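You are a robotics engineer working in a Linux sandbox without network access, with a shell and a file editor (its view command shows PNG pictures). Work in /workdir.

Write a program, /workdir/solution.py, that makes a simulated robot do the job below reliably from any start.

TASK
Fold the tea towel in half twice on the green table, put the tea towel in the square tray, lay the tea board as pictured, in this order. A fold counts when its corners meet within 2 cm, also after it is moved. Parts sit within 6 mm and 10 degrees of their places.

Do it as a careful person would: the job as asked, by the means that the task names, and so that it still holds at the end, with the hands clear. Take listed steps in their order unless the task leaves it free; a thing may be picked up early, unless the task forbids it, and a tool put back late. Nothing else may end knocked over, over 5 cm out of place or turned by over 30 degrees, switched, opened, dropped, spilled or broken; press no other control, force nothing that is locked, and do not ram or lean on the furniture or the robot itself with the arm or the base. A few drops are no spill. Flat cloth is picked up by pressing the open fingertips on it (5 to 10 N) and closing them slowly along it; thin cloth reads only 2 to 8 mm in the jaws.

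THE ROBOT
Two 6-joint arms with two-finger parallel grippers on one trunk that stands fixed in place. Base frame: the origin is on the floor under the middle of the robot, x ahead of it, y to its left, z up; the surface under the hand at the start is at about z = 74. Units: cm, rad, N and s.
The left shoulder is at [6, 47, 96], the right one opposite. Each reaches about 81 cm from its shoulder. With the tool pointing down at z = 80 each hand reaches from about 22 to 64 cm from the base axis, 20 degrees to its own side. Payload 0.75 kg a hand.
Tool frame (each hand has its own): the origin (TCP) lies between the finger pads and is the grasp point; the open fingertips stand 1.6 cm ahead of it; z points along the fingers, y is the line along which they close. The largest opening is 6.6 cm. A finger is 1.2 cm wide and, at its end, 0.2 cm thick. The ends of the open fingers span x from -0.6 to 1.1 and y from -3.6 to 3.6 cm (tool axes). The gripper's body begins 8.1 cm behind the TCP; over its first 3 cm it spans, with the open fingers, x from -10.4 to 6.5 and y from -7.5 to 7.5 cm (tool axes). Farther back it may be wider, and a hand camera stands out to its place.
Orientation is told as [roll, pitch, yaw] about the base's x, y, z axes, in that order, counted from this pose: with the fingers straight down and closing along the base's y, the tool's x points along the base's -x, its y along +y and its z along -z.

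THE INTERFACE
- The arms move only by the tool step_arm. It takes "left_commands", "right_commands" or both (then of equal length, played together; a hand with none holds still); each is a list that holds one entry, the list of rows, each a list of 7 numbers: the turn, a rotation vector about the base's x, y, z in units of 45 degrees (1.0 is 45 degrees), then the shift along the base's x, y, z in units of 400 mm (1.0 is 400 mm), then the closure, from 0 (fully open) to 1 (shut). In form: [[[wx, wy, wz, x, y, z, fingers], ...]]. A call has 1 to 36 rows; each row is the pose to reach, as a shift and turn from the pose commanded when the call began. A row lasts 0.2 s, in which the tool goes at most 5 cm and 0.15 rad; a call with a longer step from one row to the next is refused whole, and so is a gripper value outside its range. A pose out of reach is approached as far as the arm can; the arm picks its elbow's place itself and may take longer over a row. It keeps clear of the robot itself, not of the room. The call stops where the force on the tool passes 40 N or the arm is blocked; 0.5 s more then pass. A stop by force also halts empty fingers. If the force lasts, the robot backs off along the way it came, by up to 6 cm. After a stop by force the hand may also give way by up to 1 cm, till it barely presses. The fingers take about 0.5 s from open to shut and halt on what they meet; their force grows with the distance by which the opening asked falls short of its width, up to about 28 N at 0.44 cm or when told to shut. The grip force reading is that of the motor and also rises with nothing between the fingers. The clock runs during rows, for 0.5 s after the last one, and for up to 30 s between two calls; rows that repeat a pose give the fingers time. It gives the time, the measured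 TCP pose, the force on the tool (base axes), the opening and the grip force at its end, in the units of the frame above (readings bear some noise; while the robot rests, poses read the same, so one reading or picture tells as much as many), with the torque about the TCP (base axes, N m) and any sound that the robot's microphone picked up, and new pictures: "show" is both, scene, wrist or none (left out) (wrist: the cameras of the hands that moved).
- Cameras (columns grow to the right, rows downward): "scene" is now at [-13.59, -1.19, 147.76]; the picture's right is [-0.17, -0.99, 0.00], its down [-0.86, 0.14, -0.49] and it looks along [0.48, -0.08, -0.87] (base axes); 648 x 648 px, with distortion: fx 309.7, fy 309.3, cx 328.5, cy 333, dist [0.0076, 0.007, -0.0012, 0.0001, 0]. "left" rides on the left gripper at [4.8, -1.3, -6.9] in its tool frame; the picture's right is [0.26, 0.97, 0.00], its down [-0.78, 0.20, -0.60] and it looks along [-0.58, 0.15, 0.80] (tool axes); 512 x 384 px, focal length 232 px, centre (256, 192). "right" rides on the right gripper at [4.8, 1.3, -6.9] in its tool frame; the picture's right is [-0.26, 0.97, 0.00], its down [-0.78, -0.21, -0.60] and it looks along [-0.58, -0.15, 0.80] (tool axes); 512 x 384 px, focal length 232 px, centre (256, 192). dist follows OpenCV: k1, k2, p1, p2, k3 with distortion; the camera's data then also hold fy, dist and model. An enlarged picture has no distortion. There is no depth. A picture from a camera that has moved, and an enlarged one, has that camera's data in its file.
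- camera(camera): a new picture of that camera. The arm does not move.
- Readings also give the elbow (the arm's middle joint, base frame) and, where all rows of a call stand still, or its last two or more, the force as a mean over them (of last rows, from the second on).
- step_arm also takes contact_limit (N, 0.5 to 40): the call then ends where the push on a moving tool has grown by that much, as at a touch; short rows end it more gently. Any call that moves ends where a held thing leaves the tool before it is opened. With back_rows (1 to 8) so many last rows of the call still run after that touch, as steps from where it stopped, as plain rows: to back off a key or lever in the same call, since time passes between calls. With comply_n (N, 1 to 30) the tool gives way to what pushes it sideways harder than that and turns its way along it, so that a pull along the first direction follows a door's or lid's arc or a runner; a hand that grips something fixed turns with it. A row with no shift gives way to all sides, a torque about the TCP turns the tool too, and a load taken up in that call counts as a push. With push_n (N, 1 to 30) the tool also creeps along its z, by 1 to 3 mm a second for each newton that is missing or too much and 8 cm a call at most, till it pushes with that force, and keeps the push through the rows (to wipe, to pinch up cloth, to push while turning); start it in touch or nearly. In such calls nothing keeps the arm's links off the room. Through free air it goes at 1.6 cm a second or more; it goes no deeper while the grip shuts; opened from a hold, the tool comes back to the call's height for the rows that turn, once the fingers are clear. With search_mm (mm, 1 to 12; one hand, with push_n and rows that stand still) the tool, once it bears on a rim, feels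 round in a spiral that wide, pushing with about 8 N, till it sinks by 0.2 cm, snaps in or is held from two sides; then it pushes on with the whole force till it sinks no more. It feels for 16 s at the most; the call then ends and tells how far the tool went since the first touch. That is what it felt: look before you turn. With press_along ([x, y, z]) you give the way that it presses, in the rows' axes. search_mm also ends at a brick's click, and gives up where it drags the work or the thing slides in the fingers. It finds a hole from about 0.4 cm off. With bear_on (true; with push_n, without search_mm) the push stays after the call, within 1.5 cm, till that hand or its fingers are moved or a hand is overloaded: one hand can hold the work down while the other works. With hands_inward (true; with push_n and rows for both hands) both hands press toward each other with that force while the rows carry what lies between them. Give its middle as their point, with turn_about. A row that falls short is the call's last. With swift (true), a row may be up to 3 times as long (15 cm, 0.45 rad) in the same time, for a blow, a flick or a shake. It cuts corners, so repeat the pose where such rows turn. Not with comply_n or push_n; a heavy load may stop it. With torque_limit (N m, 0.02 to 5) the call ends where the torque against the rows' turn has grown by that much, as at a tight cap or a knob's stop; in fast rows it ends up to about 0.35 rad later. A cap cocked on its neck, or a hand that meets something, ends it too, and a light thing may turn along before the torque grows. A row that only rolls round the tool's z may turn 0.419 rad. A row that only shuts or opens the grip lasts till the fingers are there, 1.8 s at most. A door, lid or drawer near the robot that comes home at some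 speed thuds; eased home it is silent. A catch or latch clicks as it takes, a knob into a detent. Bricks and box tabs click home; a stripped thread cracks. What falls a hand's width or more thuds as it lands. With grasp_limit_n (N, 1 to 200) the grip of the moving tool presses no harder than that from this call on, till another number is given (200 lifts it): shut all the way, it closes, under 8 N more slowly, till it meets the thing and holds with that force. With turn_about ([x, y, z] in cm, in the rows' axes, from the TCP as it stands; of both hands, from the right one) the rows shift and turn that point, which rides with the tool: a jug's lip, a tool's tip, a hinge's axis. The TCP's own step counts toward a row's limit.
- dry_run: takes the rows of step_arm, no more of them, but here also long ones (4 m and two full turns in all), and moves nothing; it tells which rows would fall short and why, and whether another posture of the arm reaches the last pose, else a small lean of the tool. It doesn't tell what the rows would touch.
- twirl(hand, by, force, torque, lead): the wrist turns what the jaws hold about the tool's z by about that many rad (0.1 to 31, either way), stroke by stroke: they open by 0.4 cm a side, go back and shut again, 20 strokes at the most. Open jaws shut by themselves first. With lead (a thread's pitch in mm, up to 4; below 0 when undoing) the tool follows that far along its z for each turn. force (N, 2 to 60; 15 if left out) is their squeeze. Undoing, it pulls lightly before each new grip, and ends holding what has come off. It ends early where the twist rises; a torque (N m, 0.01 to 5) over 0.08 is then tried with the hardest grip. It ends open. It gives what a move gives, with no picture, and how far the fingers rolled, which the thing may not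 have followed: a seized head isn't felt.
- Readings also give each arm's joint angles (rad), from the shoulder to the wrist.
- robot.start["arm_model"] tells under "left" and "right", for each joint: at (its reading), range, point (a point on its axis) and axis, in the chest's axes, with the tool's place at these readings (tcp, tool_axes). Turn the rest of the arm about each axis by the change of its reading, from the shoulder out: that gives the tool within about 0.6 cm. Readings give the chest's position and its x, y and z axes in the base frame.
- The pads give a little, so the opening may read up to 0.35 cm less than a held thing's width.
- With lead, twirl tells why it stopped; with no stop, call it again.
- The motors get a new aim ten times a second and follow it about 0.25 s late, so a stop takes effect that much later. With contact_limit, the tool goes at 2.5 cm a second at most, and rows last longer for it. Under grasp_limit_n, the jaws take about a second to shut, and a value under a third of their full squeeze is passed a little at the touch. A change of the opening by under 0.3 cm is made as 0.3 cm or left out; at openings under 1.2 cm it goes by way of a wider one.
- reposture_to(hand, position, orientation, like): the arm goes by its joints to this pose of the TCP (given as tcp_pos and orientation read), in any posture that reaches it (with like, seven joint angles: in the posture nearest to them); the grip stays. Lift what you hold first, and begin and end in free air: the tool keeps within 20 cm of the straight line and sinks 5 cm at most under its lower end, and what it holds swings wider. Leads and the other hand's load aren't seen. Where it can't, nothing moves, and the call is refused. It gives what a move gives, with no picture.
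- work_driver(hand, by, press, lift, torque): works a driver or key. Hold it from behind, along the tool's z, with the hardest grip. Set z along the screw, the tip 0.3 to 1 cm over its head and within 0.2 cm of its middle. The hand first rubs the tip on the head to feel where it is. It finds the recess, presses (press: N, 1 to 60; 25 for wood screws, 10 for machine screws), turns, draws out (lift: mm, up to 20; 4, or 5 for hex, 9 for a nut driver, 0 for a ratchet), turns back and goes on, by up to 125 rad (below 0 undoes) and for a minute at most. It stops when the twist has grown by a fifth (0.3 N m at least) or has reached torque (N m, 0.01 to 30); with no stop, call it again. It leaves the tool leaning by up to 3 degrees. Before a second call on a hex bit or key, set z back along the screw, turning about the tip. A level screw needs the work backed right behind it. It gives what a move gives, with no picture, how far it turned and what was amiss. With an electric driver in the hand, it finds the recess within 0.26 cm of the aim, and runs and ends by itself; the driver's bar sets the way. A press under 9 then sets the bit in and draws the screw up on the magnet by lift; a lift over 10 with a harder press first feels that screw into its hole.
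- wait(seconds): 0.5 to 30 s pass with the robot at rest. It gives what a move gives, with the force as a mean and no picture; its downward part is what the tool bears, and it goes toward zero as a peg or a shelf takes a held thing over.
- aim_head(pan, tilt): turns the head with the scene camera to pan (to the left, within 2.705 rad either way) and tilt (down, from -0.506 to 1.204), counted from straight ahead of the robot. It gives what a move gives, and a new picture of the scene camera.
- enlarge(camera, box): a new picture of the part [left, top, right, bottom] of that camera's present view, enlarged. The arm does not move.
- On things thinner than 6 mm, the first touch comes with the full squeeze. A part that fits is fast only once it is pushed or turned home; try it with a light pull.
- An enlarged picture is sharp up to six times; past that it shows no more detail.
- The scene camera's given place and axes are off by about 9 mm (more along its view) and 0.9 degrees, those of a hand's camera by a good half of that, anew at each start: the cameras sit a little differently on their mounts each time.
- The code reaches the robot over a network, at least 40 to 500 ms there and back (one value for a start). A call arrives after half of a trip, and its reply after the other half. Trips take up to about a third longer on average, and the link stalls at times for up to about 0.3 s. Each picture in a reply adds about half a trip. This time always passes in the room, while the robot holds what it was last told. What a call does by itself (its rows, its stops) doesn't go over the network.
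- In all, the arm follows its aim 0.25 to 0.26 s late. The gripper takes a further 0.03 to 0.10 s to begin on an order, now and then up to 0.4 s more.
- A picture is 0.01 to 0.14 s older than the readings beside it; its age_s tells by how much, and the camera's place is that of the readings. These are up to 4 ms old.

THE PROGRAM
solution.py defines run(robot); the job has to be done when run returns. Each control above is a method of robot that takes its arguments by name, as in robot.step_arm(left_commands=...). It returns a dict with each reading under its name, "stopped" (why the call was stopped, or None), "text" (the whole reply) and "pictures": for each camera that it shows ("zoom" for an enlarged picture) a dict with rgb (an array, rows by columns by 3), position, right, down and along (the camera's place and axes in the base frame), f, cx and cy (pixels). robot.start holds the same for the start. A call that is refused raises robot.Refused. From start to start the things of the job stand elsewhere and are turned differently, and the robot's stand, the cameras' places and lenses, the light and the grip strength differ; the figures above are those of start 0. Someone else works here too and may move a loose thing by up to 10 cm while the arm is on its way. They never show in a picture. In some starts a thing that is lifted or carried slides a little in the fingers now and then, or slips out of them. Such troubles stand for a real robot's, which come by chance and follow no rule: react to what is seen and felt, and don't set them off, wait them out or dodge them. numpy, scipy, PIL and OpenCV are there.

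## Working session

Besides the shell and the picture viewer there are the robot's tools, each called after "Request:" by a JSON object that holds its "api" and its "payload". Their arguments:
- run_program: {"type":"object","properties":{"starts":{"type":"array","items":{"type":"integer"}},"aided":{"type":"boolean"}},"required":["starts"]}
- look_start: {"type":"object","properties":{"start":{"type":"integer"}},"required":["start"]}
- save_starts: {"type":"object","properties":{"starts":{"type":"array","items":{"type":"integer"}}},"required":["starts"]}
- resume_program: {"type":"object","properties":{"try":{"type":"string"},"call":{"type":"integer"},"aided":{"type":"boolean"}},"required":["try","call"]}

Start 0 reads:
time_s: 0.0
left_tcp_pos: [33.28, 12.13, 104.82]
left_orientation: [0.01, 0.009, 0.0]
left_ft_force: [0.8, -0.9, -0.3]
left_torque: [-0.01, 0.02, -0.03]
left_opening: 6.6
left_grip_force: 0.0
left_joint angles: [0.906, 0.302, 0.0, 1.204, 0.0, 1.649, 0.906]
left_elbow: [15.0, 35.51, 122.9]
right_tcp_pos: [40.04, -25.83, 105.42]
right_orientation: [-0.007, 0.009, 0.002]
right_ft_force: [-0.2, 0.6, 0.4]
right_torque: [0.0, 0.04, 0.02]
right_opening: 6.6
right_grip_force: 0.0
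right_joint angles: [0.557, 0.148, 0.0, 1.403, 0.0, 1.602, 0.553]
right_elbow: [14.8, -41.51, 124.8]
chest position: [-0.01, 0.02, 96.0]
chest axes: [[1.0, 0.0, 0.0], [0.0, 1.0, 0.0], [0.0, 0.0, 1.0]]
head pan, tilt: [-0.166, 1.059]
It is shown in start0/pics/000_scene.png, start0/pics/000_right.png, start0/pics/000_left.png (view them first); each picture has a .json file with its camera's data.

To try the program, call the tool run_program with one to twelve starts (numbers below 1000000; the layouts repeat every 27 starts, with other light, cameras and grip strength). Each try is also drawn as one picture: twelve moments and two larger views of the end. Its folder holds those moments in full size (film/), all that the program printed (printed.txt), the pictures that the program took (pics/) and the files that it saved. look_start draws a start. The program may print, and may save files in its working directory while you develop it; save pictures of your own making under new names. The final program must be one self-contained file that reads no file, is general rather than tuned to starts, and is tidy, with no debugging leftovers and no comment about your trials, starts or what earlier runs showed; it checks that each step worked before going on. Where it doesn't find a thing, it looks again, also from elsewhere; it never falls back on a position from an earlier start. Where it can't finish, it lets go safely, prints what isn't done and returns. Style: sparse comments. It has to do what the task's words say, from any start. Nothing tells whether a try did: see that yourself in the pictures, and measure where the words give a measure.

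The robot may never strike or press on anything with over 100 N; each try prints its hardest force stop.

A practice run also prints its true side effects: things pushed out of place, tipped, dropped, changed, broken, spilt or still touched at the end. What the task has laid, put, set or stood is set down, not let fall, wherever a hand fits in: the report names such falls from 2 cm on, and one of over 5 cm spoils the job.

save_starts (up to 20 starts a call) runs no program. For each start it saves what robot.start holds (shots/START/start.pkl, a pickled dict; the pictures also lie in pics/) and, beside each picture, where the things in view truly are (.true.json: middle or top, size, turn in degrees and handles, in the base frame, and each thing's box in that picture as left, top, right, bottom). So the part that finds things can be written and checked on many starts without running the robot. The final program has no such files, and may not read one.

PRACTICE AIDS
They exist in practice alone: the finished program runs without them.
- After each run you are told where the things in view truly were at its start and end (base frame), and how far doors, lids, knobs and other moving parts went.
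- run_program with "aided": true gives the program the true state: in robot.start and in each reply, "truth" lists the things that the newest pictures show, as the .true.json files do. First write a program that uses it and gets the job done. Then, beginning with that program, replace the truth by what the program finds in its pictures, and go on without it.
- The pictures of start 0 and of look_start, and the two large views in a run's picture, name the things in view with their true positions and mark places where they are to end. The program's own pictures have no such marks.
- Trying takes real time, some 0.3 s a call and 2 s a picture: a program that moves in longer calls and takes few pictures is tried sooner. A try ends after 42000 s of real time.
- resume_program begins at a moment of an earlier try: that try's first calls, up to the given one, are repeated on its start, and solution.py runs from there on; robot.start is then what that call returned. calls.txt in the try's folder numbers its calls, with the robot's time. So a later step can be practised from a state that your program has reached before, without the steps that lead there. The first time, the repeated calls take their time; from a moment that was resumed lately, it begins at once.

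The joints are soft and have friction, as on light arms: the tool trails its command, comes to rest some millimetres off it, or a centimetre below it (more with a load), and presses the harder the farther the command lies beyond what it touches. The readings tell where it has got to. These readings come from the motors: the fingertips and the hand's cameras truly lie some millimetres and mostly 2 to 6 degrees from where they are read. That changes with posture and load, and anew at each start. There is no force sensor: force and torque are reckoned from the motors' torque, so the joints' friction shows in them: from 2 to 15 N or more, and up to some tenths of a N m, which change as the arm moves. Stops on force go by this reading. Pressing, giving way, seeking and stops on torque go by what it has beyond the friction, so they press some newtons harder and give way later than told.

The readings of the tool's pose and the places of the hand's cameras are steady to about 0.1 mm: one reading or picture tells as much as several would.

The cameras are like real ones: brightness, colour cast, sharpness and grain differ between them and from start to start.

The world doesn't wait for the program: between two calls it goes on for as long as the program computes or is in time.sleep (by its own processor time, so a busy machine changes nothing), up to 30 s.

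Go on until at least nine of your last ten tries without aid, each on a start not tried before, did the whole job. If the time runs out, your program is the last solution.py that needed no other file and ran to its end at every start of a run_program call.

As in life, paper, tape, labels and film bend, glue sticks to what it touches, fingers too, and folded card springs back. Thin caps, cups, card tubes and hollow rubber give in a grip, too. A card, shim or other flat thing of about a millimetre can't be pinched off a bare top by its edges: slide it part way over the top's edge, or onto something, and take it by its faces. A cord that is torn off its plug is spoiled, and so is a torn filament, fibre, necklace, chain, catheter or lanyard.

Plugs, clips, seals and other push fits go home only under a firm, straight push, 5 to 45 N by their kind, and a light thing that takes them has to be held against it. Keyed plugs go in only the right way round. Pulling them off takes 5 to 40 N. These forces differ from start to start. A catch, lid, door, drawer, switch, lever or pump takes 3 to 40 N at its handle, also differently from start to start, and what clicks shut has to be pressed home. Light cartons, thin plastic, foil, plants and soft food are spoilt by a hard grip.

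```bash
cd /workdir; ls -laR . | head -50; cat start0/pics/*.json; nproc; free -g; python3 -V; pip list 2>/dev/null
```

```text
.:
total 16
drwxr-xr-x  4 agent agent 4096 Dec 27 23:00 .
drwxr-xr-x 22 root  root  4096 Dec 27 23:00 ..
drwxr-xr-x  2 agent agent 4096 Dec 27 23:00 pics
drwxr-xr-x  3 agent agent 4096 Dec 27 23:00 start0

./pics:
total 8
drwxr-xr-x 2 agent agent 4096 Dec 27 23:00 .
drwxr-xr-x 4 agent agent 4096 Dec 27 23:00 ..

./start0:
total 12
drwxr-xr-x 3 agent agent 4096 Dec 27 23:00 .
drwxr-xr-x 4 agent agent 4096 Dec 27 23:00 ..
drwxr-xr-x 2 agent agent 4096 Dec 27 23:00 pics

./start0/pics:
total 1124
drwxr-xr-x 2 agent agent   4096 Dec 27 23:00 .
drwxr-xr-x 3 agent agent   4096 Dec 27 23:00 ..
-rw-r--r-- 1 agent agent    195 Jan  1  1970 000_left.json
-rw-r--r-- 1 agent agent 302803 Jan  1  1970 000_left.png
-rw-r--r-- 1 agent agent    199 Jan  1  1970 000_right.json
-rw-r--r-- 1 agent agent 280090 Jan  1  1970 000_right.png
-rw-r--r-- 1 agent agent    275 Jan  1  1970 000_scene.json
-rw-r--r-- 1 agent agent 544744 Jan  1  1970 000_scene.png
{"position": [28.61, 10.81, 111.81], "right": [-0.2551, 0.9668, 0.0128], "down": [0.7805, 0.1981, 0.593], "along": [0.5709, 0.1613, -0.8051], "f": 231.8, "cx": 256.0, "cy": 192.0, "age_s": 0.046}{"position": [35.29, -24.43, 112.29], "right": [0.2537, 0.9672, -0.0087], "down": [0.7813, -0.1996, 0.5914], "along": [0.5702, -0.1569, -0.8064], "f": 231.8, "cx": 256.0, "cy": 192.0, "age_s": 0.031}{"position": [-13.59, -1.19, 147.76], "right": [-0.1652, -0.9863, 0.0], "down": [-0.8603, 0.1441, -0.4889], "along": [0.4822, -0.0808, -0.8723], "f": 309.7, "cx": 328.5, "cy": 333.0, "fy": 309.3, "dist": [0.0076, 0.007, -0.0012, 0.0001, 0], "model": "radial", "age_s": 0.033}2
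               total        used        free      shared  buff/cache   available
Mem:               3           0           3           0           0           3
Swap:              0           0           0
Python 3.13.15
```

View /workdir/start0/pics/000_scene.png

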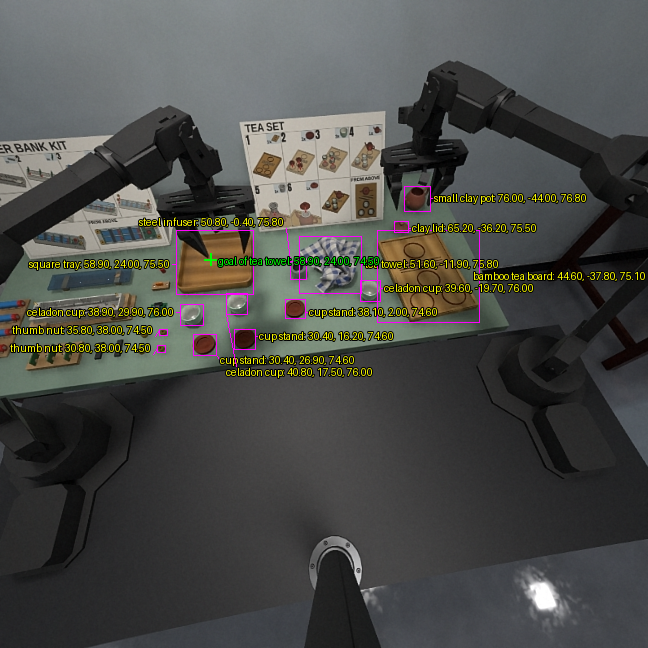

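View /workdir/start0/pics/000_right.png

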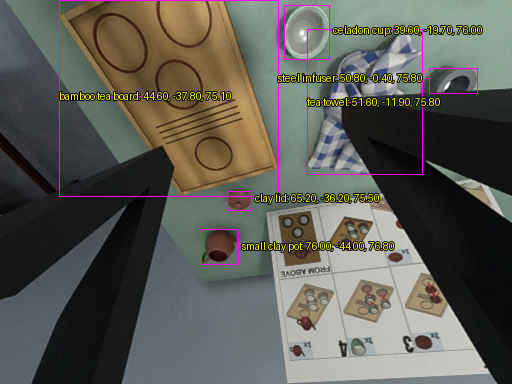

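View /workdir/start0/pics/000_left.png

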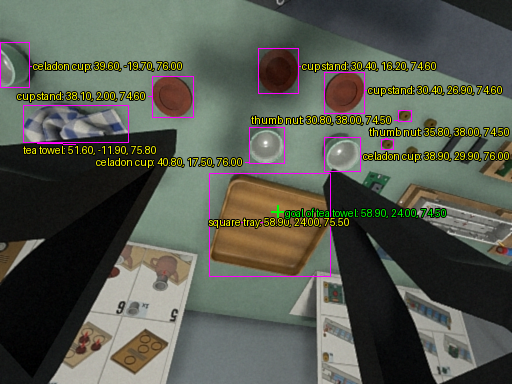

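Request:
{"api": "save_starts", "payload": {"starts": [0,1,2,3,4,5,6,7,8,9,10,11,12,13,14,15,16,17,18,19]}}

```text
shots/0: start.pkl, pics/000_scene.true.json, pics/000_right.true.json, pics/000_left.true.json
shots/1: start.pkl, pics/000_scene.true.json, pics/000_right.true.json, pics/000_left.true.json
shots/2: start.pkl, pics/000_scene.true.json, pics/000_right.true.json, pics/000_left.true.json
shots/3: start.pkl, pics/000_scene.true.json, pics/000_right.true.json, pics/000_left.true.json
shots/4: start.pkl, pics/000_scene.true.json, pics/000_right.true.json, pics/000_left.true.json
shots/5: start.pkl, pics/000_scene.true.json, pics/000_right.true.json, pics/000_left.true.json
shots/6: start.pkl, pics/000_scene.true.json, pics/000_right.true.json, pics/000_left.true.json
shots/7: start.pkl, pics/000_scene.true.json, pics/000_right.true.json, pics/000_left.true.json
shots/8: start.pkl, pics/000_scene.true.json, pics/000_right.true.json, pics/000_left.true.json
shots/9: start.pkl, pics/000_scene.true.json, pics/000_right.true.json, pics/000_left.true.json
shots/10: start.pkl, pics/000_scene.true.json, pics/000_right.true.json, pics/000_left.true.json
shots/11: start.pkl, pics/000_scene.true.json, pics/000_right.true.json, pics/000_left.true.json
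shots/12: start.pkl, pics/000_scene.true.json, pics/000_right.true.json, pics/000_left.true.json
shots/13: start.pkl, pics/000_scene.true.json, pics/000_right.true.json, pics/000_left.true.json
shots/14: start.pkl, pics/000_scene.true.json, pics/000_right.true.json, pics/000_left.true.json
shots/15: start.pkl, pics/000_scene.true.json, pics/000_right.true.json, pics/000_left.true.json
shots/16: start.pkl, pics/000_scene.true.json, pics/000_right.true.json, pics/000_left.true.json
shots/17: start.pkl, pics/000_scene.true.json, pics/000_right.true.json, pics/000_left.true.json
shots/18: start.pkl, pics/000_scene.true.json, pics/000_right.true.json, pics/000_left.true.json
shots/19: start.pkl, pics/000_scene.true.json, pics/000_right.true.json, pics/000_left.true.json
```

Request:
{"api": "look_start", "payload": {"start": 1}}

```text
time_s: 0.0
left_tcp_pos: [34.83, 6.65, 103.94]
left_orientation: [0.01, 0.007, 0.0]
left_ft_force: [-0.2, 0.8, -0.5]
left_torque: [0.0, -0.03, -0.03]
left_opening: 6.59
left_grip_force: 0.1
left_joint angles: [0.951, 0.527, 0.0, 0.876, 0.0, 1.751, 0.949]
left_elbow: [17.8, 30.51, 118.89]
right_tcp_pos: [46.71, -30.24, 97.67]
right_orientation: [-0.004, 0.012, 0.002]
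right_ft_force: [0.2, -0.1, -0.8]
right_torque: [-0.04, 0.03, -0.02]
right_opening: 6.59
right_grip_force: 0.1
right_joint angles: [0.389, 0.307, 0.0, 1.436, 0.002, 1.412, 0.387]
right_elbow: [19.6, -41.41, 122.78]
chest position: [-0.01, -0.02, 95.99]
chest axes: [[1.0, 0.0, 0.0], [0.0, 1.0, 0.0], [0.0, 0.0, 1.0]]
head pan, tilt: [-0.106, 0.834]
pictures: runs/002_start1/pics/000_scene.png, runs/002_start1/pics/000_right.png, runs/002_start1/pics/000_left.png
```

```bash
cd /workdir; cat shots/0/pics/000_scene.true.json; echo; ls shots/0/pics; python3 -c "
import pickle
d=pickle.load(open('shots/0/start.pkl','rb'))
for k,v in d.items():
    if k!='pictures': print(k, repr(v))
print({k:{a:(b if a!='rgb' else b.shape) for a,b in v.items()} for k,v in d['pictures'].items()})
import cv2,scipy,numpy; print(cv2.__version__, scipy.__version__, numpy.__version__)
"; python3 -c "import matplotlib" ; python3 -c "import torch"; python3 -c "import sklearn"; python3 -c "import mujoco"; which gcc g++ cc
```

```text
{"time_s": 0.0, "things": [{"name": "tea towel", "centre": [51.6, -11.9, 75.8], "corners": [[42.4, -7.1, 74.1], [45.0, -16.1, 77.6], [60.3, -21.6, 74.9], [60.4, -1.5, 74.1]], "top_z": 79.7, "own_corners": [[45.7, -4.6, 74.1], [46.5, -14.3, 74.1], [60.8, -20.5, 74.1], [60.4, -1.5, 74.1]], "lies_open": 0.34, "box": [299, 236, 361, 293]}, {"name": "green table", "top": [58.8, 15.0, 74.0], "size": [139.0, 67.0], "yaw": 90.0}, {"name": "basket", "top": [58.9, 24.0, 74.5], "size": [20.5, 20.5], "yaw": -91.0}, {"name": "bamboo tea board", "centre": [44.6, -37.8, 75.1], "size": [20.0, 30.0, 2.2], "yaw": -85.0, "tilt": 0, "foot_top_z": [74.0, 76.2], "box": [377, 230, 479, 322]}, {"name": "cup stand", "centre": [30.4, 26.9, 74.6], "size": [5.7, 5.7, 1.2], "yaw": 100.0, "tilt": 0,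 "foot_top_z": [74.0, 75.2], "box": [193, 334, 216, 355]}, {"name": "celadon cup", "centre": [38.9, 29.9, 76.0], "size": [5.4, 5.3, 4.0], "yaw": -96.0, "tilt": 0, "foot_top_z": [74.0, 78.0], "box": [180, 304, 203, 325]}, {"name": "cup stand", "centre": [38.1, 2.0, 74.6], "size": [5.7, 5.7, 1.2], "yaw": 83.0, "tilt": 0, "foot_top_z": [74.0, 75.2], "box": [285, 299, 305, 318]}, {"name": "celadon cup", "centre": [40.8, 17.5, 76.0], "size": [5.4, 5.3, 4.0], "yaw": 118.0, "tilt": 0, "foot_top_z": [74.0, 78.0], "box": [226, 293, 247, 314]}, {"name": "cup stand", "centre": [30.4, 16.2, 74.6], "size": [5.7, 5.7, 1.2], "yaw": 74.0, "tilt": 0, "foot_top_z": [74.0, 75.2], "box": [234, 329, 255, 349]}, {"name": "celadon cup", "centre": [39.6, -19.7, 76.0], "size": [5.4, 5.3, 4.0], "yaw": 100.0, "tilt": 0, "foot_top_z": [74.0, 78.0], "box": [360, 280, 380, 301]}, {"name": "small clay pot", "centre": [76.0, -44.0, 76.8], "size": [12.8, 6.8, 5.6], "yaw": -60.0, "tilt": 0, "foot_top_z": [74.0, 79.6], "box": [404, 186, 430, 211]}, {"name": "steel infuser", "centre": [50.8, -0.4, 75.8], "size": [4.8, 4.7, 3.6], "yaw": 100.0, "tilt": 0, "foot_top_z": [74.0, 77.5], "box": [290, 261, 306, 279]}, {"name": "clay lid", "centre": [65.2, -36.2, 75.5], "size": [5.0, 5.0, 3.0], "yaw": -104.0, "tilt": 0, "foot_top_z": [74.0, 77.0], "box": [394, 221, 408, 232]}, {"name": "thumb nut", "centre": [30.8, 38.0, 74.5], "size": [1.6, 1.6, 1.1], "yaw": -90.0, "tilt": 0, "foot_top_z": [74.0, 75.1], "box": [157, 345, 165, 352]}, {"name": "thumb nut", "centre": [35.8, 38.0, 74.5], "size": [1.6, 1.6, 1.1], "yaw": -90.0, "tilt": 0, "foot_top_z": [74.0, 75.1], "box": [159, 329, 167, 335]}, {"name": "square tray", "centre": [58.9, 24.0, 75.5], "size": [21.5, 21.5, 3.0], "yaw": -91.0, "tilt": 0, "foot_top_z": [74.0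, 77.0], "box": [176, 230, 253, 294]}]}
000_left.json
000_left.png
000_left.true.json
000_right.json
000_right.png
000_right.true.json
000_scene.json
000_scene.png
000_scene.true.json
stopped None
text 'time_s: 0.0\nleft_tcp_pos: [33.28, 12.13, 104.82]\nleft_orientation: [0.01, 0.009, 0.0]\nleft_ft_force: [0.8, -0.9, -0.3]\nleft_torque: [-0.01, 0.02, -0.03]\nleft_opening: 6.6\nleft_grip_force: 0.0\nleft_joint angles: [0.906, 0.302, 0.0, 1.204, 0.0, 1.649, 0.906]\nleft_elbow: [15.0, 35.51, 122.9]\nright_tcp_pos: [40.04, -25.83, 105.42]\nright_orientation: [-0.007, 0.009, 0.002]\nright_ft_force: [-0.2, 0.6, 0.4]\nright_torque: [0.0, 0.04, 0.02]\nright_opening: 6.6\nright_grip_force: 0.0\nright_joint angles: [0.557, 0.148, 0.0, 1.403, 0.0, 1.602, 0.553]\nright_elbow: [14.8, -41.51, 124.8]\nchest position: [-0.01, 0.02, 96.0]\nchest axes: [[1.0, 0.0, 0.0], [0.0, 1.0, 0.0], [0.0, 0.0, 1.0]]\nhead pan, tilt: [-0.166, 1.059]'
time_s 0.0
left_tcp_pos [33.28, 12.13, 104.82]
left_orientation [0.01, 0.009, 0.0]
left_ft_force [0.8, -0.9, -0.3]
left_torque [-0.01, 0.02, -0.03]
left_opening 6.6
left_grip_force 0.0
left_joint angles [0.906, 0.302, 0.0, 1.204, 0.0, 1.649, 0.906]
left_elbow [15.0, 35.51, 122.9]
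right_tcp_pos [40.04, -25.83, 105.42]
right_orientation [-0.007, 0.009, 0.002]
right_ft_force [-0.2, 0.6, 0.4]
right_torque [0.0, 0.04, 0.02]
right_opening 6.6
right_grip_force 0.0
right_joint angles [0.557, 0.148, 0.0, 1.403, 0.0, 1.602, 0.553]
right_elbow [14.8, -41.51, 124.8]
chest position [-0.01, 0.02, 96.0]
chest axes [[1.0, 0.0, 0.0], [0.0, 1.0, 0.0], [0.0, 0.0, 1.0]]
head pan, tilt [-0.166, 1.059]
arm_model {'left': {'at': [0.90652, 0.30212, 0.0, 1.20498, 0.0, 1.64899, 0.90513], 'range': [[-3.05433, 3.05433], [-1.81514, 1.22173], [0.0, 0.0], [0.03491, 3.10669], [-3.05433, 3.05433], [-1.8326, 2.19911], [-3.05433, 3.05433]], 'point': [[6.0, 47.0, -4.8], [6.0, 47.0, 0.0], [6.0, 47.0, 0.0], [15.01, 35.5, 26.87], [27.31, 19.78, 28.14], [33.46, 11.92, 28.78], [33.37, 12.04, 18.31]], 'axis': [[0.0, 0.0, -1.0], [0.7874, 0.6164, 0.0], [0.0, 0.0, 0.0], [0.7874, 0.6164, 0.0], [-0.6152, 0.7858, -0.0637], [0.7874, 0.6164, 0.0], [0.0088, -0.0113, 0.9999]], 'slides': [False, False, False, False, False, False, False], 'tcp': [33.29, 12.15, 8.81], 'tool_axes': [[-1.0, 0.0007, 0.0081], [0.0008, 0.9999, 0.0113], [-0.008, 0.0113, -0.9999]]}, 'right': {'at': [0.55711, 0.14818, 0.0, 1.40237, -0.00035, 1.60291, 0.55397], 'range': [[-3.05433, 3.05433], [-1.81514, 1.22173], [0.0, 0.0], [0.03491, 3.10669], [-3.05433, 3.05433], [-1.8326, 2.19911], [-3.05433, 3.05433]], 'point': [[6.0, -47.0, -4.81], [6.0, -47.0, 0.0], [6.0, -47.0, 0.0], [14.76, -41.54, 28.79], [31.73, -30.97, 29.19], [40.22, -25.69, 29.4], [40.11, -25.76, 18.92]], 'axis': [[0.0, 0.0, 1.0], [-0.5287, 0.8488, 0.0], [0.0, 0.0, 0.0], [-0.5287, 0.8488, 0.0], [0.8486, 0.5286, 0.0202], [-0.5287, 0.8488, -0.0003], [-0.0101, -0.0066, -0.9999]], 'slides': [False, False, False, False, False, False, False], 'tcp': [40.03, -25.82, 9.42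], 'tool_axes': [[-1.0, -0.0022, 0.0093], [-0.0023, 1.0, -0.0066], [-0.0093, -0.0066, -0.9999]]}}
{'scene': {'position': array([-13.59,  -1.19, 147.76]), 'right': array([-0.1652, -0.9863,  0.    ]), 'down': array([-0.8603,  0.1441, -0.4889]), 'along': array([ 0.4822, -0.0808, -0.8723]), 'f': 309.7, 'cx': 328.5, 'cy': 333.0, 'fy': 309.3, 'dist': array([ 0.0076,  0.007 , -0.0012,  0.0001,  0.    ]), 'model': 'radial', 'age_s': 0.033, 'rgb': (648, 648, 3)}, 'right': {'position': array([ 35.29, -24.43, 112.29]), 'right': array([ 0.2537,  0.9672, -0.0087]), 'down': array([ 0.7813, -0.1996,  0.5914]), 'along': array([ 0.5702, -0.1569, -0.8064]), 'f': 231.8, 'cx': 256.0, 'cy': 192.0, 'age_s': 0.031, 'rgb': (384, 512, 3)}, 'left': {'position': array([ 28.61,  10.81, 111.81]), 'right': array([-0.2551,  0.9668,  0.0128]), 'down': array([0.7805, 0.1981, 0.593 ]), 'along': array([ 0.5709,  0.1613, -0.8051]), 'f': 231.8, 'cx': 256.0, 'cy': 192.0, 'age_s': 0.046, 'rgb': (384, 512, 3)}}
4.12.0 1.16.1 2.3.5Traceback (most recent call last):
  File "<string>", line 1, in <module>
    import matplotlib
ModuleNotFoundError: No module named 'matplotlib'
Traceback (most recent call last):
  File "<string>", line 1, in <module>
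    import torch
ModuleNotFoundError: No module named 'torch'
Traceback (most recent call last):
  File "<string>", line 1, in <module>
    import sklearn
ModuleNotFoundError: No module named 'sklearn'
which: no gcc in (/usr/local/sbin:/usr/local/bin:/usr/sbin:/usr/bin:/sbin:/bin)
which: no g++ in (/usr/local/sbin:/usr/local/bin:/usr/sbin:/usr/bin:/sbin:/bin)
which: no cc in (/usr/local/sbin:/usr/local/bin:/usr/sbin:/usr/bin:/sbin:/bin)
```

View /workdir/runs/002_start1/pics/000_scene.png

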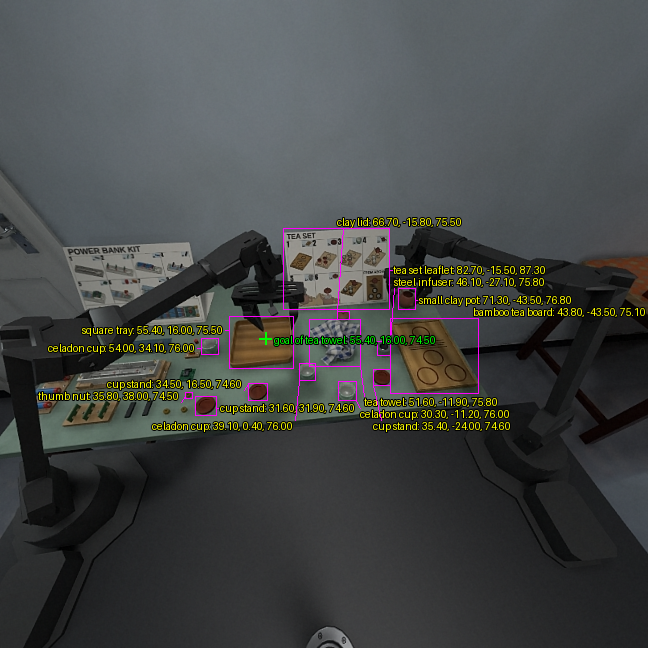

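Request:
{"api": "save_starts", "payload": {"starts": [20,21,22,23,24,25,26]}}

```text
shots/20: start.pkl, pics/000_scene.true.json, pics/000_right.true.json, pics/000_left.true.json
shots/21: start.pkl, pics/000_scene.true.json, pics/000_right.true.json, pics/000_left.true.json
shots/22: start.pkl, pics/000_scene.true.json, pics/000_right.true.json, pics/000_left.true.json
shots/23: start.pkl, pics/000_scene.true.json, pics/000_right.true.json, pics/000_left.true.json
shots/24: start.pkl, pics/000_scene.true.json, pics/000_right.true.json, pics/000_left.true.json
shots/25: start.pkl, pics/000_scene.true.json, pics/000_right.true.json, pics/000_left.true.json
shots/26: start.pkl, pics/000_scene.true.json, pics/000_right.true.json, pics/000_left.true.json
```

```bash
cd /workdir; cat > show_truth.py <<'E'
import json,glob
for s in range(27):
    th={}
    for cam in ('scene','left','right'):
        d=json.load(open(f'shots/{s}/pics/000_{cam}.true.json'))
        for t in d['things']:
            key=(t['name'],tuple(t.get('centre',t.get('top'))))
            th[key]=t
    print('---',s)
    out=[]
    for (n,c),t in sorted(th.items()):
        if n=='tea towel': print('  towel',c,t['corners'],t['own_corners'],t['top_z'],t['lies_open'])
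        elif n in('thumb nut','basket'): continue
        else: out.append(f"{n.split()[-1]}({c[0]:.0f},{c[1]:.0f}"+(f",y{t['yaw']:.0f}" if n.split()[-1] in('pot','board','tray','leaflet','table','lid') else '')+')')
    print('  ',' '.join(out))
E
python3 show_truth.py
```

```text
--- 0
  towel (51.6, -11.9, 75.8) [[42.4, -7.1, 74.1], [45.0, -16.1, 77.6], [60.3, -21.6, 74.9], [60.4, -1.5, 74.1]] [[45.7, -4.6, 74.1], [46.5, -14.3, 74.1], [60.8, -20.5, 74.1], [60.4, -1.5, 74.1]] 79.7 0.34
   board(45,-38,y-85) cup(39,30) cup(40,-20) cup(41,18) lid(65,-36,y-104) stand(30,16) stand(30,27) stand(38,2) table(59,15,y90) pot(76,-44,y-60) tray(59,24,y-91) infuser(51,-0)
--- 1
  towel (51.6, -11.9, 75.8) [[42.4, -7.1, 74.1], [45.0, -16.1, 77.6], [60.3, -21.6, 74.9], [60.4, -1.5, 74.1]] [[45.7, -4.6, 74.1], [46.5, -14.3, 74.1], [60.8, -20.5, 74.1], [60.4, -1.5, 74.1]] 79.7 0.34
   board(44,-44,y-89) cup(30,-11) cup(39,0) cup(54,34) lid(67,-16,y-70) stand(32,32) stand(34,16) stand(35,-24) table(59,15,y90) pot(71,-44,y16) tray(55,16,y91) infuser(46,-27) leaflet(83,-16,y-90)
--- 2
  towel (52.6, -2.4, 76.0) [[46.9, -6.0, 74.3], [62.3, -12.7, 75.0], [63.6, 0.4, 75.7], [41.3, 5.8, 74.8]] [[41.3, 5.8, 74.8], [54.7, -3.3, 74.1], [62.6, -10.3, 74.2], [54.3, 6.4, 74.1]] 80.0 0.33
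   board(45,-34,y-91) cup(34,14) cup(48,10) cup(66,14) lid(65,-16,y-56) stand(30,37) stand(36,23) stand(37,-8) table(59,25,y90) pot(69,-35,y-85) tray(56,33,y-81) infuser(53,-14)
--- 3
  towel (49.8, 0.8, 75.6) [[40.3, 5.7, 75.7], [42.4, -2.7, 76.7], [58.5, -6.6, 74.3], [60.0, 10.5, 74.1]] [[45.0, 6.6, 74.3], [45.0, -2.9, 74.1], [57.5, -6.3, 74.1], [60.0, 10.5, 74.1]] 79.9 0.34
   board(44,-34,y-90) cup(30,23) cup(40,27) cup(53,11) lid(65,-21,y-42) stand(37,13) stand(38,-13) stand(41,36) table(59,25,y90) pot(72,-39,y57) infuser(47,-12)
--- 4
  towel (46.6, 3.1, 75.8) [[37.4, 7.9, 74.1], [40.0, -1.1, 77.6], [55.3, -6.6, 74.9], [55.4, 13.5, 74.1]] [[40.7, 10.4, 74.1], [41.5, 0.7, 74.1], [55.8, -5.5, 74.1], [55.4, 13.5, 74.1]] 79.7 0.34
   board(41,-20,y92) cup(39,18) cup(53,20) cup(61,22) board(39,56,y-90) lid(61,-14,y-99) stand(23,34) stand(30,17) stand(32,6) table(54,30,y90) fuse(47,56) pot(72,-31,y138) tray(42,38,y-85) infuser(45,-39)
--- 5
  towel (51.6, -11.9, 75.8) [[42.4, -7.1, 74.1], [45.0, -16.1, 77.6], [60.3, -21.6, 74.9], [60.4, -1.5, 74.1]] [[45.7, -4.6, 74.1], [46.5, -14.3, 74.1], [60.8, -20.5, 74.1], [60.4, -1.5, 74.1]] 79.7 0.34
   board(43,-43,y-92) cup(39,-3) cup(41,11) cup(52,33) lid(46,-21,y93) stand(36,32) stand(38,-14) stand(40,22) table(59,15,y90) pot(73,-46,y111) tray(59,12,y-6) infuser(66,-32)
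--- 6
  towel (45.2, -12.8, 75.8) [[35.8, -4.5, 76.0], [40.8, -19.1, 76.4], [55.5, -21.2, 75.4], [53.1, -1.9, 74.1]] [[35.8, -4.5, 76.0], [41.4, -15.8, 74.1], [54.9, -19.4, 74.1], [53.1, -1.9, 74.1]] 79.2 0.37
   board(40,-44,y-90) cup(23,32) cup(36,19) cup(59,5) lid(30,-27,y62) stand(26,18) stand(27,5) stand(45,-1) table(54,15,y90) pot(74,-47,y153) tray(56,24,y-82) infuser(44,-24) leaflet(76,-16,y-87)
--- 7
  towel (46.6, -6.8, 75.8) [[37.4, -2.1, 74.1], [40.0, -11.1, 77.6], [55.3, -16.5, 74.9], [55.4, 3.5, 74.1]] [[40.7, 0.4, 74.1], [41.5, -9.3, 74.1], [55.8, -15.5, 74.1], [55.4, 3.5, 74.1]] 79.7 0.34
   board(37,-31,y-3) cup(32,35) cup(36,9) cup(54,7) lid(64,-27,y17) stand(26,4) stand(28,22) stand(33,-7) table(54,20,y90) pot(74,-36,y-171) tray(53,26,y-90) infuser(60,-40)
--- 8
  towel (51.6, -11.9, 75.8) [[42.4, -7.1, 74.1], [45.0, -16.1, 77.6], [60.3, -21.6, 74.9], [60.4, -1.5, 74.1]] [[45.7, -4.6, 74.1], [46.5, -14.3, 74.1], [60.8, -20.5, 74.1], [60.4, -1.5, 74.1]] 79.7 0.34
   board(41,-34,y87) cup(36,-12) cup(37,-4) cup(52,5) lid(65,-32,y-98) stand(32,7) stand(33,30) stand(41,11) table(59,15,y90) pot(66,-46,y85) tray(59,22,y-87) infuser(66,-24)
--- 9
  towel (46.0, -16.0, 75.7) [[38.9, -8.2, 74.3], [41.6, -22.9, 75.7], [53.3, -26.9, 75.3], [53.6, -7.2, 74.1]] [[43.0, -7.9, 74.1], [47.5, -15.6, 74.1], [53.1, -25.1, 74.1], [53.6, -7.2, 74.1]] 79.0 0.36
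   board(42,-40,y-96) cup(29,16) cup(42,5) cup(53,4) lid(66,-31,y-67) stand(30,-8) stand(30,4) stand(40,17) table(59,15,y90) pot(63,-44,y-92) tray(60,25,y-85) infuser(67,-16)
--- 10
  towel (51.6, -11.9, 75.8) [[42.4, -7.1, 74.1], [45.0, -16.1, 77.6], [60.3, -21.6, 74.9], [60.4, -1.5, 74.1]] [[45.7, -4.6, 74.1], [46.5, -14.3, 74.1], [60.8, -20.5, 74.1], [60.4, -1.5, 74.1]] 79.7 0.34
   board(40,-36,y-1) cup(30,-12) cup(37,22) cup(51,1) lid(58,-29,y-35) stand(29,30) stand(32,13) stand(38,3) table(59,15,y90) pot(61,-45,y-56) tray(59,23,y-99) infuser(68,-18)
--- 11
  towel (50.4, -11.1, 75.9) [[44.1, -16.1, 75.4], [60.0, -19.7, 74.2], [60.1, -5.3, 74.3], [43.4, -3.6, 74.4]] [[45.6, -2.1, 74.5], [49.8, -14.4, 74.1], [59.8, -16.9, 74.2], [54.0, -1.6, 74.1]] 79.2 0.33
   board(42,-41,y-90) cup(36,7) cup(38,-2) cup(38,29) lid(45,-25,y70) stand(30,30) stand(36,-17) stand(36,16) table(59,15,y90) pot(63,-48,y83) tray(58,20,y-2) infuser(54,-25)
--- 12
  towel (51.9, -4.1, 75.9) [[40.7, 2.4, 74.1], [48.8, -11.3, 74.1], [61.1, -15.0, 75.6], [59.0, 7.4, 74.1]] [[40.7, 2.4, 74.1], [49.9, -7.0, 74.1], [60.7, -13.7, 74.1], [59.0, 7.4, 74.1]] 79.7 0.41
   board(45,-38,y-93) cup(35,2) cup(44,35) cup(45,10) lid(47,-22,y-87) stand(31,37) stand(31,20) stand(42,22) table(59,20,y90) pot(77,-44,y-147) tray(61,29,y-91) infuser(61,-21)
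--- 13
  towel (54.6, -8.8, 75.4) [[46.0, -2.1, 74.1], [52.1, -17.5, 74.2], [62.9, -20.4, 75.6], [64.0, 1.9, 74.1]] [[50.2, -1.6, 74.1], [51.8, -10.6, 74.1], [62.6, -17.7, 74.3], [64.0, 1.9, 74.1]] 78.9 0.43
   board(43,-32,y-79) cup(33,23) cup(39,-7) cup(43,32) lid(65,-18,y-80) stand(30,34) stand(37,2) stand(40,11) table(59,20,y90) pot(71,-42,y163) tray(62,28,y-78) infuser(52,6)
--- 14
  towel (50.2, -4.2, 75.9) [[42.0, 2.4, 74.4], [44.9, -9.7, 77.6], [57.6, -13.6, 75.4], [59.2, 6.2, 74.1]] [[45.4, 4.7, 74.1], [46.4, -7.1, 74.1], [57.8, -11.8, 74.1], [59.2, 6.2, 74.1]] 79.5 0.34
   board(44,-34,y-90) cup(34,42) cup(41,33) cup(50,13) board(44,50,y-90) lid(52,-14,y83) stand(29,21) stand(32,32) stand(35,8) table(59,25,y90) pot(73,-35,y148) tray(57,32,y-88) infuser(65,11)
--- 15
  towel (53.9, 1.4, 75.6) [[45.3, 3.2, 76.7], [60.7, -12.5, 74.1], [65.5, -5.5, 74.4], [45.9, 8.9, 75.5]] [[49.9, 7.5, 74.1], [52.6, -0.2, 74.1], [60.7, -12.5, 74.1], [58.5, 6.9, 74.1]] 79.3 0.32
   board(44,-34,y-90) cup(28,36) cup(39,-9) cup(40,27) lid(49,-13,y-69) stand(29,22) stand(32,7) stand(51,12) table(59,25,y90) pot(71,-38,y138) infuser(67,-17)
--- 16
  towel (55.6, -6.3, 76.0) [[48.4, -7.7, 74.8], [65.1, -16.2, 74.7], [65.9, -2.4, 74.8], [48.7, 1.9, 76.7]] [[49.2, 2.0, 74.1], [55.8, -7.4, 74.1], [65.3, -13.6, 74.1], [60.5, 2.3, 74.1]] 80.2 0.33
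   board(44,-44,y-90) cup(35,-22) cup(40,-3) cup(40,30) lid(55,-27,y0) stand(28,31) stand(37,21) stand(37,12) table(59,15,y90) pot(69,-44,y-40) tray(59,19,y-98) infuser(44,-26)
--- 17
  towel (52.8, -2.7, 75.9) [[46.3, -7.2, 75.6], [62.5, -11.7, 74.9], [61.3, 3.7, 74.1], [44.5, 3.6, 75.9]] [[49.1, 4.6, 74.7], [49.1, -5.5, 74.1], [62.0, -9.1, 74.1], [63.1, 1.0, 74.6]] 80.0 0.31
   board(44,-34,y-90) cup(29,-2) cup(35,28) cup(40,8) lid(40,-6,y-8) stand(30,16) stand(38,16) stand(43,33) table(59,25,y90) pot(74,-37,y90) tray(60,21,y176) infuser(64,-17)
--- 18
  towel (51.6, -11.8, 75.8) [[42.4, -7.1, 74.1], [45.0, -16.1, 77.6], [60.3, -21.5, 74.9], [60.4, -1.5, 74.1]] [[45.7, -4.6, 74.1], [46.5, -14.3, 74.1], [60.8, -20.5, 74.1], [60.4, -1.5, 74.1]] 79.7 0.34
   board(42,-42,y-96) cup(33,12) cup(41,23) cup(43,31) lid(57,-26,y-26) stand(31,27) stand(38,-2) stand(65,31) table(59,15,y90) pot(72,-44,y179) tray(58,13,y-12) infuser(47,-22)
--- 19
  towel (48.0, -13.6, 75.9) [[39.7, -7.6, 74.5], [42.7, -18.9, 76.9], [59.0, -21.1, 75.3], [52.9, -2.9, 74.1]] [[43.5, -6.2, 74.3], [43.5, -15.6, 74.1], [57.7, -18.9, 74.2], [52.9, -2.9, 74.1]] 79.6 0.34
   board(46,-44,y-90) cup(30,15) cup(38,28) cup(51,0) lid(31,-22,y29) stand(30,26) stand(36,-12) stand(60,3) table(59,15,y90) pot(80,-44,y-89) tray(57,22,y-106) infuser(67,-14)
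--- 20
  towel (56.0, -8.3, 75.8) [[46.7, -3.0, 74.3], [65.8, -18.2, 74.1], [67.7, -6.4, 76.4], [48.5, 0.2, 76.4]] [[49.8, -0.1, 74.1], [57.3, -8.1, 74.1], [66.0, -15.5, 74.2], [59.8, -0.2, 74.1]] 79.7 0.33
   board(49,-38,y-90) cup(38,-13) cup(45,33) cup(64,40) lid(50,-18,y-1) stand(32,15) stand(33,36) stand(41,8) table(64,20,y90) pot(78,-40,y-13) tray(63,21,y-90) infuser(65,-21)
--- 21
  towel (49.3, -3.1, 75.6) [[37.5, 1.0, 75.4], [50.8, -11.3, 74.1], [62.4, -7.5, 74.1], [56.5, 8.2, 74.1]] [[38.1, 1.9, 76.2], [45.6, -5.1, 74.1], [58.8, -11.0, 74.1], [56.5, 8.2, 74.1]] 79.3 0.4
   board(43,-31,y-89) cup(29,27) cup(36,3) cup(52,16) lid(67,-13,y-85) stand(36,39) stand(39,15) stand(42,24) table(59,25,y90) pot(70,-36,y-6) tray(61,36,y-96) infuser(49,-15)
--- 22
  towel (57.1, -16.1, 75.8) [[47.4, -6.0, 75.2], [58.0, -25.6, 75.0], [67.4, -23.8, 74.1], [65.2, -6.8, 74.1]] [[47.4, -6.0, 75.2], [54.4, -19.2, 74.1], [65.5, -24.8, 74.1], [65.2, -6.8, 74.1]] 79.8 0.37
   board(44,-48,y-90) cup(32,-6) cup(40,28) cup(45,-1) lid(65,-38,y-69) stand(29,27) stand(38,14) stand(46,19) table(59,10,y90) pot(67,-51,y-71) tray(66,16,y171) infuser(55,-34)
--- 23
  towel (51.6, -16.9, 75.8) [[42.4, -12.1, 74.1], [45.0, -21.1, 77.6], [60.3, -26.6, 74.9], [60.4, -6.5, 74.1]] [[45.7, -9.6, 74.1], [46.5, -19.3, 74.1], [60.8, -25.5, 74.1], [60.4, -6.5, 74.1]] 79.7 0.34
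   board(43,-48,y-92) cup(33,-18) cup(40,5) cup(44,27) lid(55,-28,y171) stand(33,26) stand(34,16) stand(42,-5) table(59,10,y90) pot(79,-52,y-159) tray(58,5,y1) infuser(67,-31)
--- 24
  towel (51.6, -21.9, 75.8) [[42.4, -17.1, 74.1], [45.0, -26.1, 77.6], [60.3, -31.6, 74.9], [60.4, -11.5, 74.1]] [[45.7, -14.6, 74.1], [46.5, -24.3, 74.1], [60.8, -30.5, 74.1], [60.4, -11.5, 74.1]] 79.7 0.34
   board(45,-42,y89) cup(31,7) cup(38,19) cup(53,-5) lid(67,-42,y-86) stand(36,-14) stand(40,-26) stand(41,-1) table(59,5,y90) pot(74,-56,y-139) tray(58,12,y2) infuser(66,-29)
--- 25
  towel (51.6, -11.9, 75.8) [[42.4, -7.1, 74.1], [45.0, -16.1, 77.6], [60.3, -21.6, 74.9], [60.4, -1.5, 74.1]] [[45.7, -4.6, 74.1], [46.5, -14.3, 74.1], [60.8, -20.5, 74.1], [60.4, -1.5, 74.1]] 79.7 0.34
   board(44,-44,y-90) cup(33,-9) cup(35,1) cup(48,3) lid(50,-24,y1) stand(34,-27) stand(34,18) stand(37,31) table(59,15,y90) pot(76,-43,y163) tray(55,23,y-100) infuser(58,-27)
--- 26
  towel (49.2, -2.9, 75.7) [[41.0, 2.3, 75.1], [43.6, -8.1, 75.9], [56.3, -11.2, 75.5], [59.6, 7.0, 74.1]] [[44.9, 3.2, 74.1], [43.9, -5.6, 74.2], [56.1, -10.7, 74.1], [59.6, 7.0, 74.1]] 80.2 0.31
   board(44,-34,y-90) cup(37,-12) cup(40,42) cup(55,14) lid(66,-7,y-86) stand(34,3) stand(36,33) stand(40,13) table(59,25,y90) pot(70,-34,y-149) infuser(65,-15)
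```

```bash
cd /workdir; python3 -c "
import cv2,numpy as np
for k in range(3):
    ims=[cv2.imread(f'shots/{s}/pics/000_scene.png') for s in range(k*9,k*9+9)]
    M=np.vstack([np.hstack(ims[i*3:i*3+3]) for i in range(3)])
    cv2.imwrite(f'pics/all{k}.png',M)
"
```

```text
(no output)
```

View /workdir/pics/all0.png

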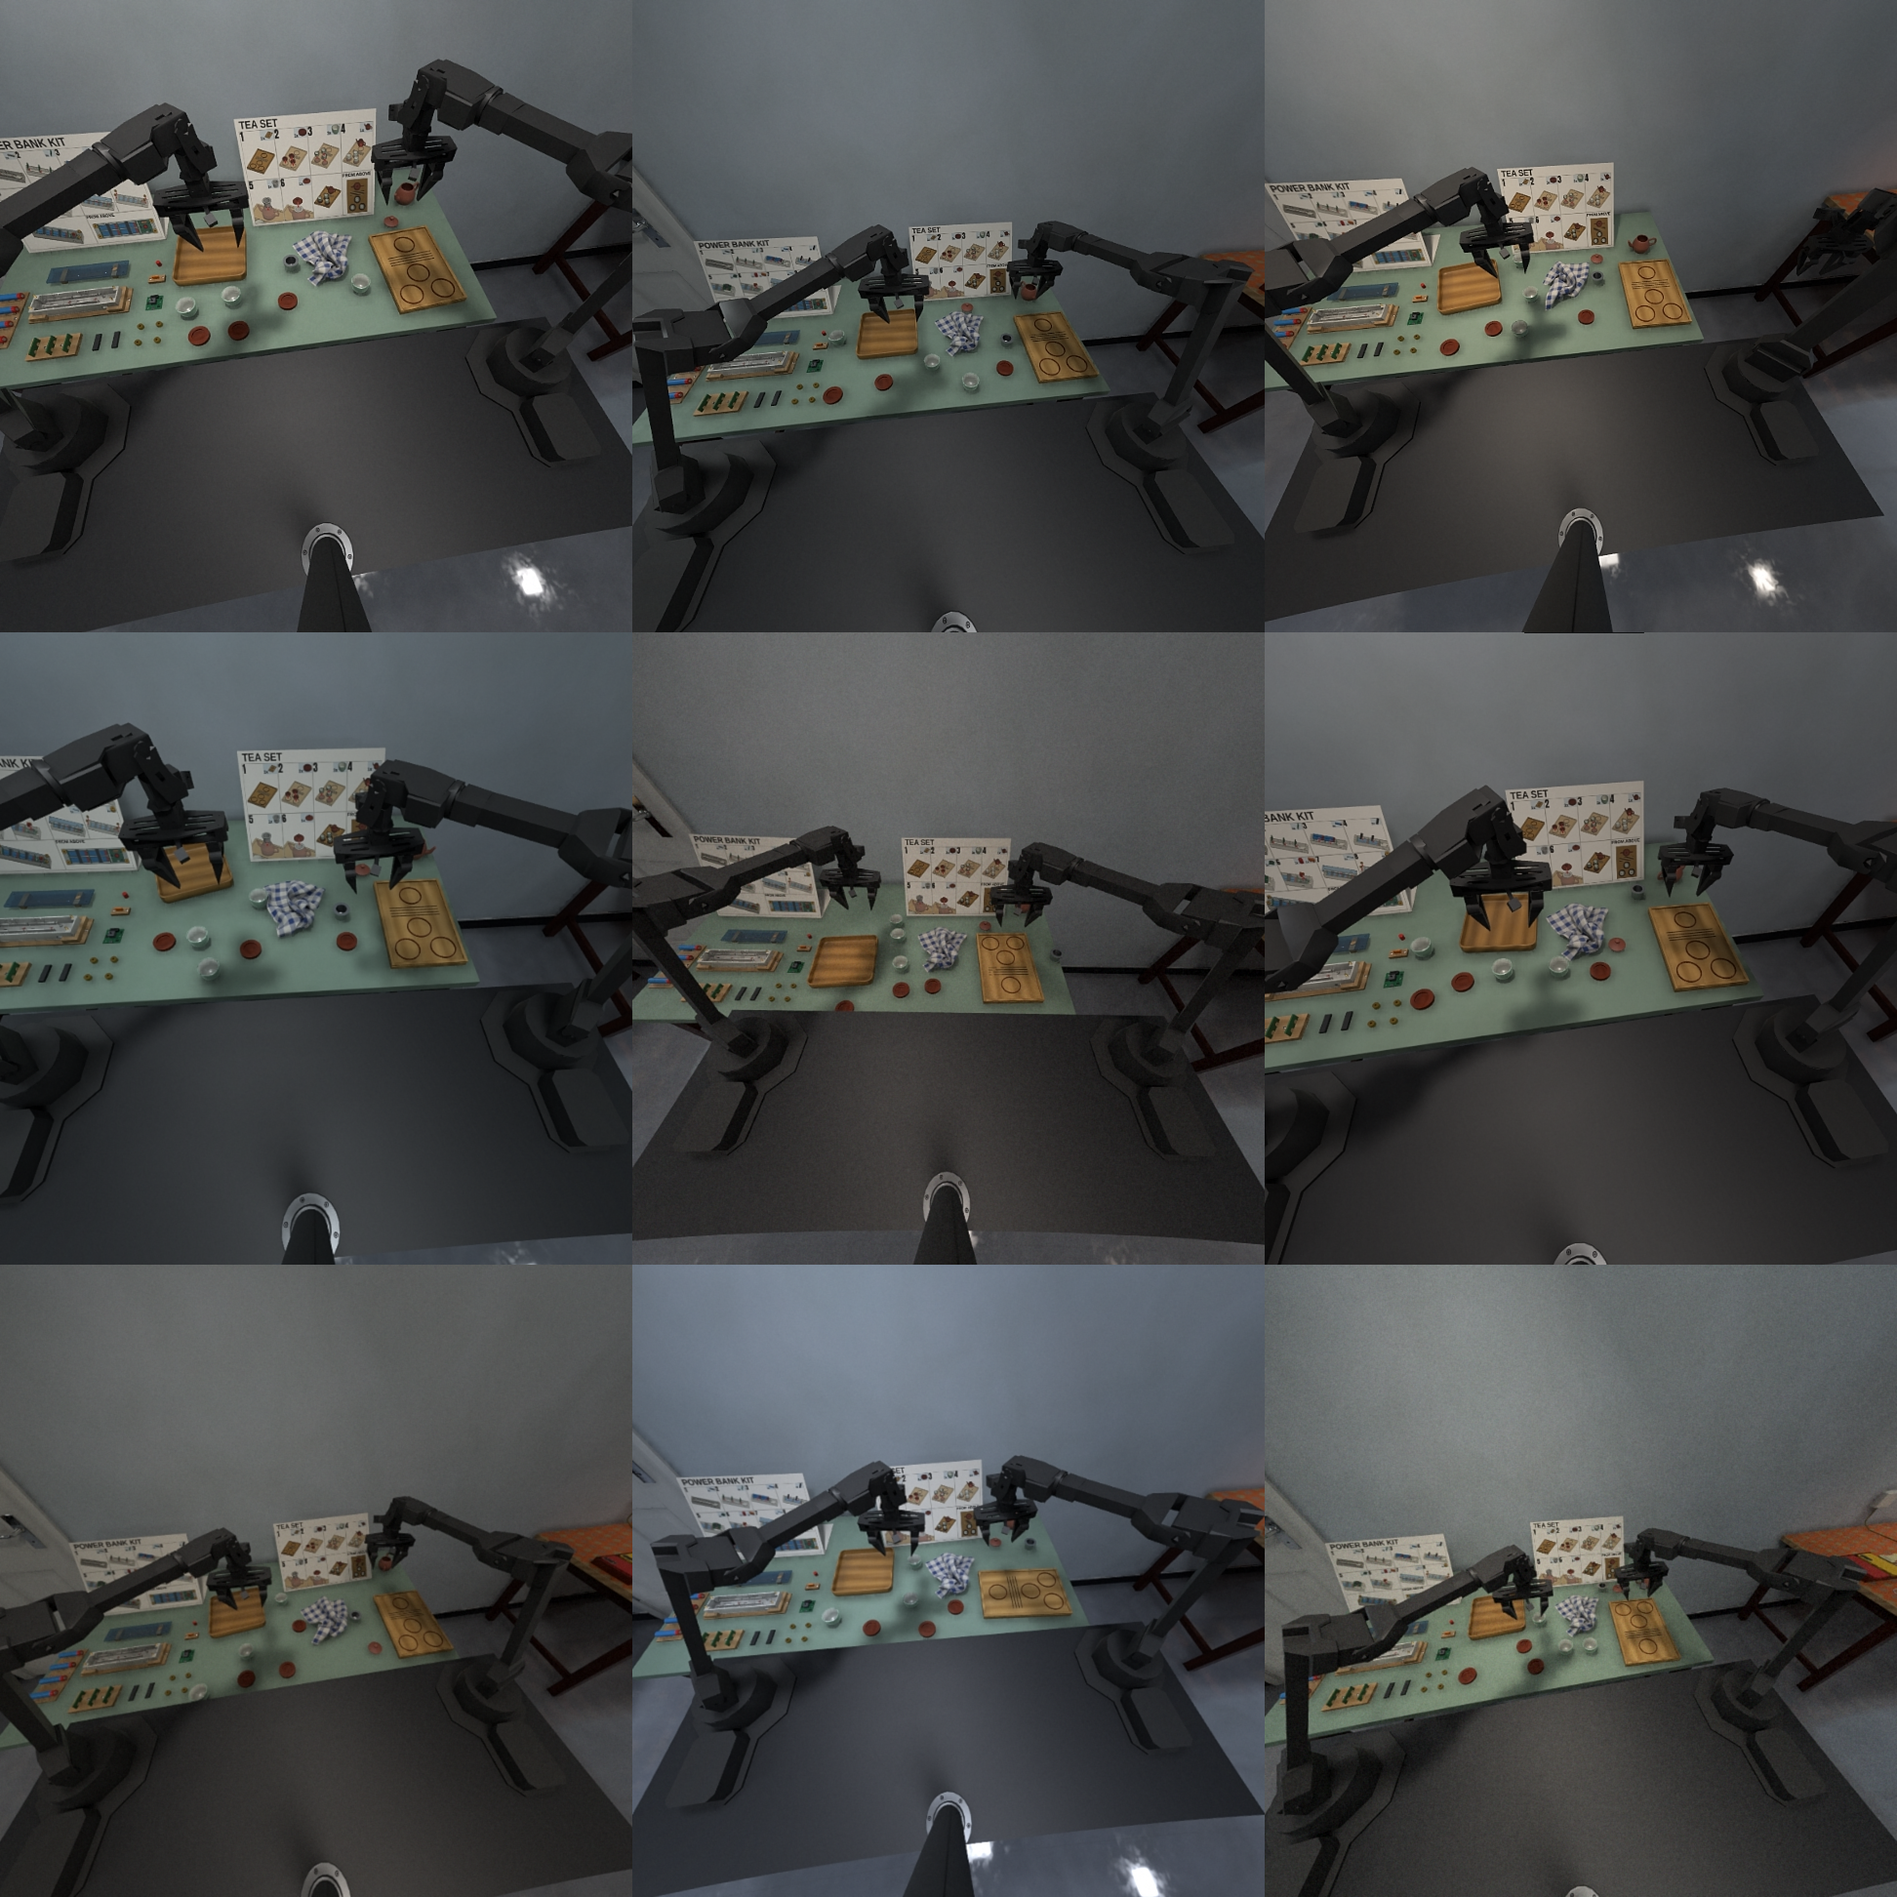

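```bash
cd /workdir; cat > solution.py <<'E'
import numpy as np
def proj(p, X):
    d=np.array(X)-p['position']
    return p['cx']+p['f']*d@p['right']/(d@p['along']), p['cy']+p['f']*d@p['down']/(d@p['along'])
def run(robot):
    s=robot.start
    L=np.array(s['left_tcp_pos']);R=np.array(s['right_tcp_pos'])
    dl=(np.array([30,50,108])-L)/40; dr=(np.array([25,-60,108])-R)/40
    n=12
    r=robot.step_arm(left_commands=[[[0,0,0,*(dl*(i+1)/n),0] for i in range(n)]],right_commands=[[[0,0,0,*(dr*(i+1)/n),0] for i in range(n)]])
    print(r['text'])
    r=robot.aim_head(pan=-0.1,tilt=0.8)
    print(r['text'])
    p=r['pictures']['scene']
    th={t['name']:t for t in r['truth']['things']} if isinstance(r['truth'],dict) else {t['name']:t for t in r['truth']}
    print(r['truth'])
    for n,h in (('tea set leaflet',65),('tea towel',54),('bamboo tea board',70),('small clay pot',30),('clay lid',27),('steel infuser',27),('celadon cup',27),('cup stand',27),('square tray',54)):
        if n not in th: continue
        u,v=proj(p,th[n]['centre'])
        q=robot.enlarge(camera='scene',box=[int(u-h),int(v-h),int(u+h),int(v+h)])
        print(n,q['text'],q['pictures']['zoom']['rgb'].shape,{k:v for k,v in q['pictures']['zoom'].items() if k!='rgb'})
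    u,v=proj(p,th['tea set leaflet']['centre'])
    for a,b in((-1,-1),(1,-1),(-1,1),(1,1)):
        robot.enlarge(camera='scene',box=[int(u+a*28-32),int(v+b*20-27),int(u+a*28+32),int(v+b*20+27)])
E
```

```text
(no output)
```

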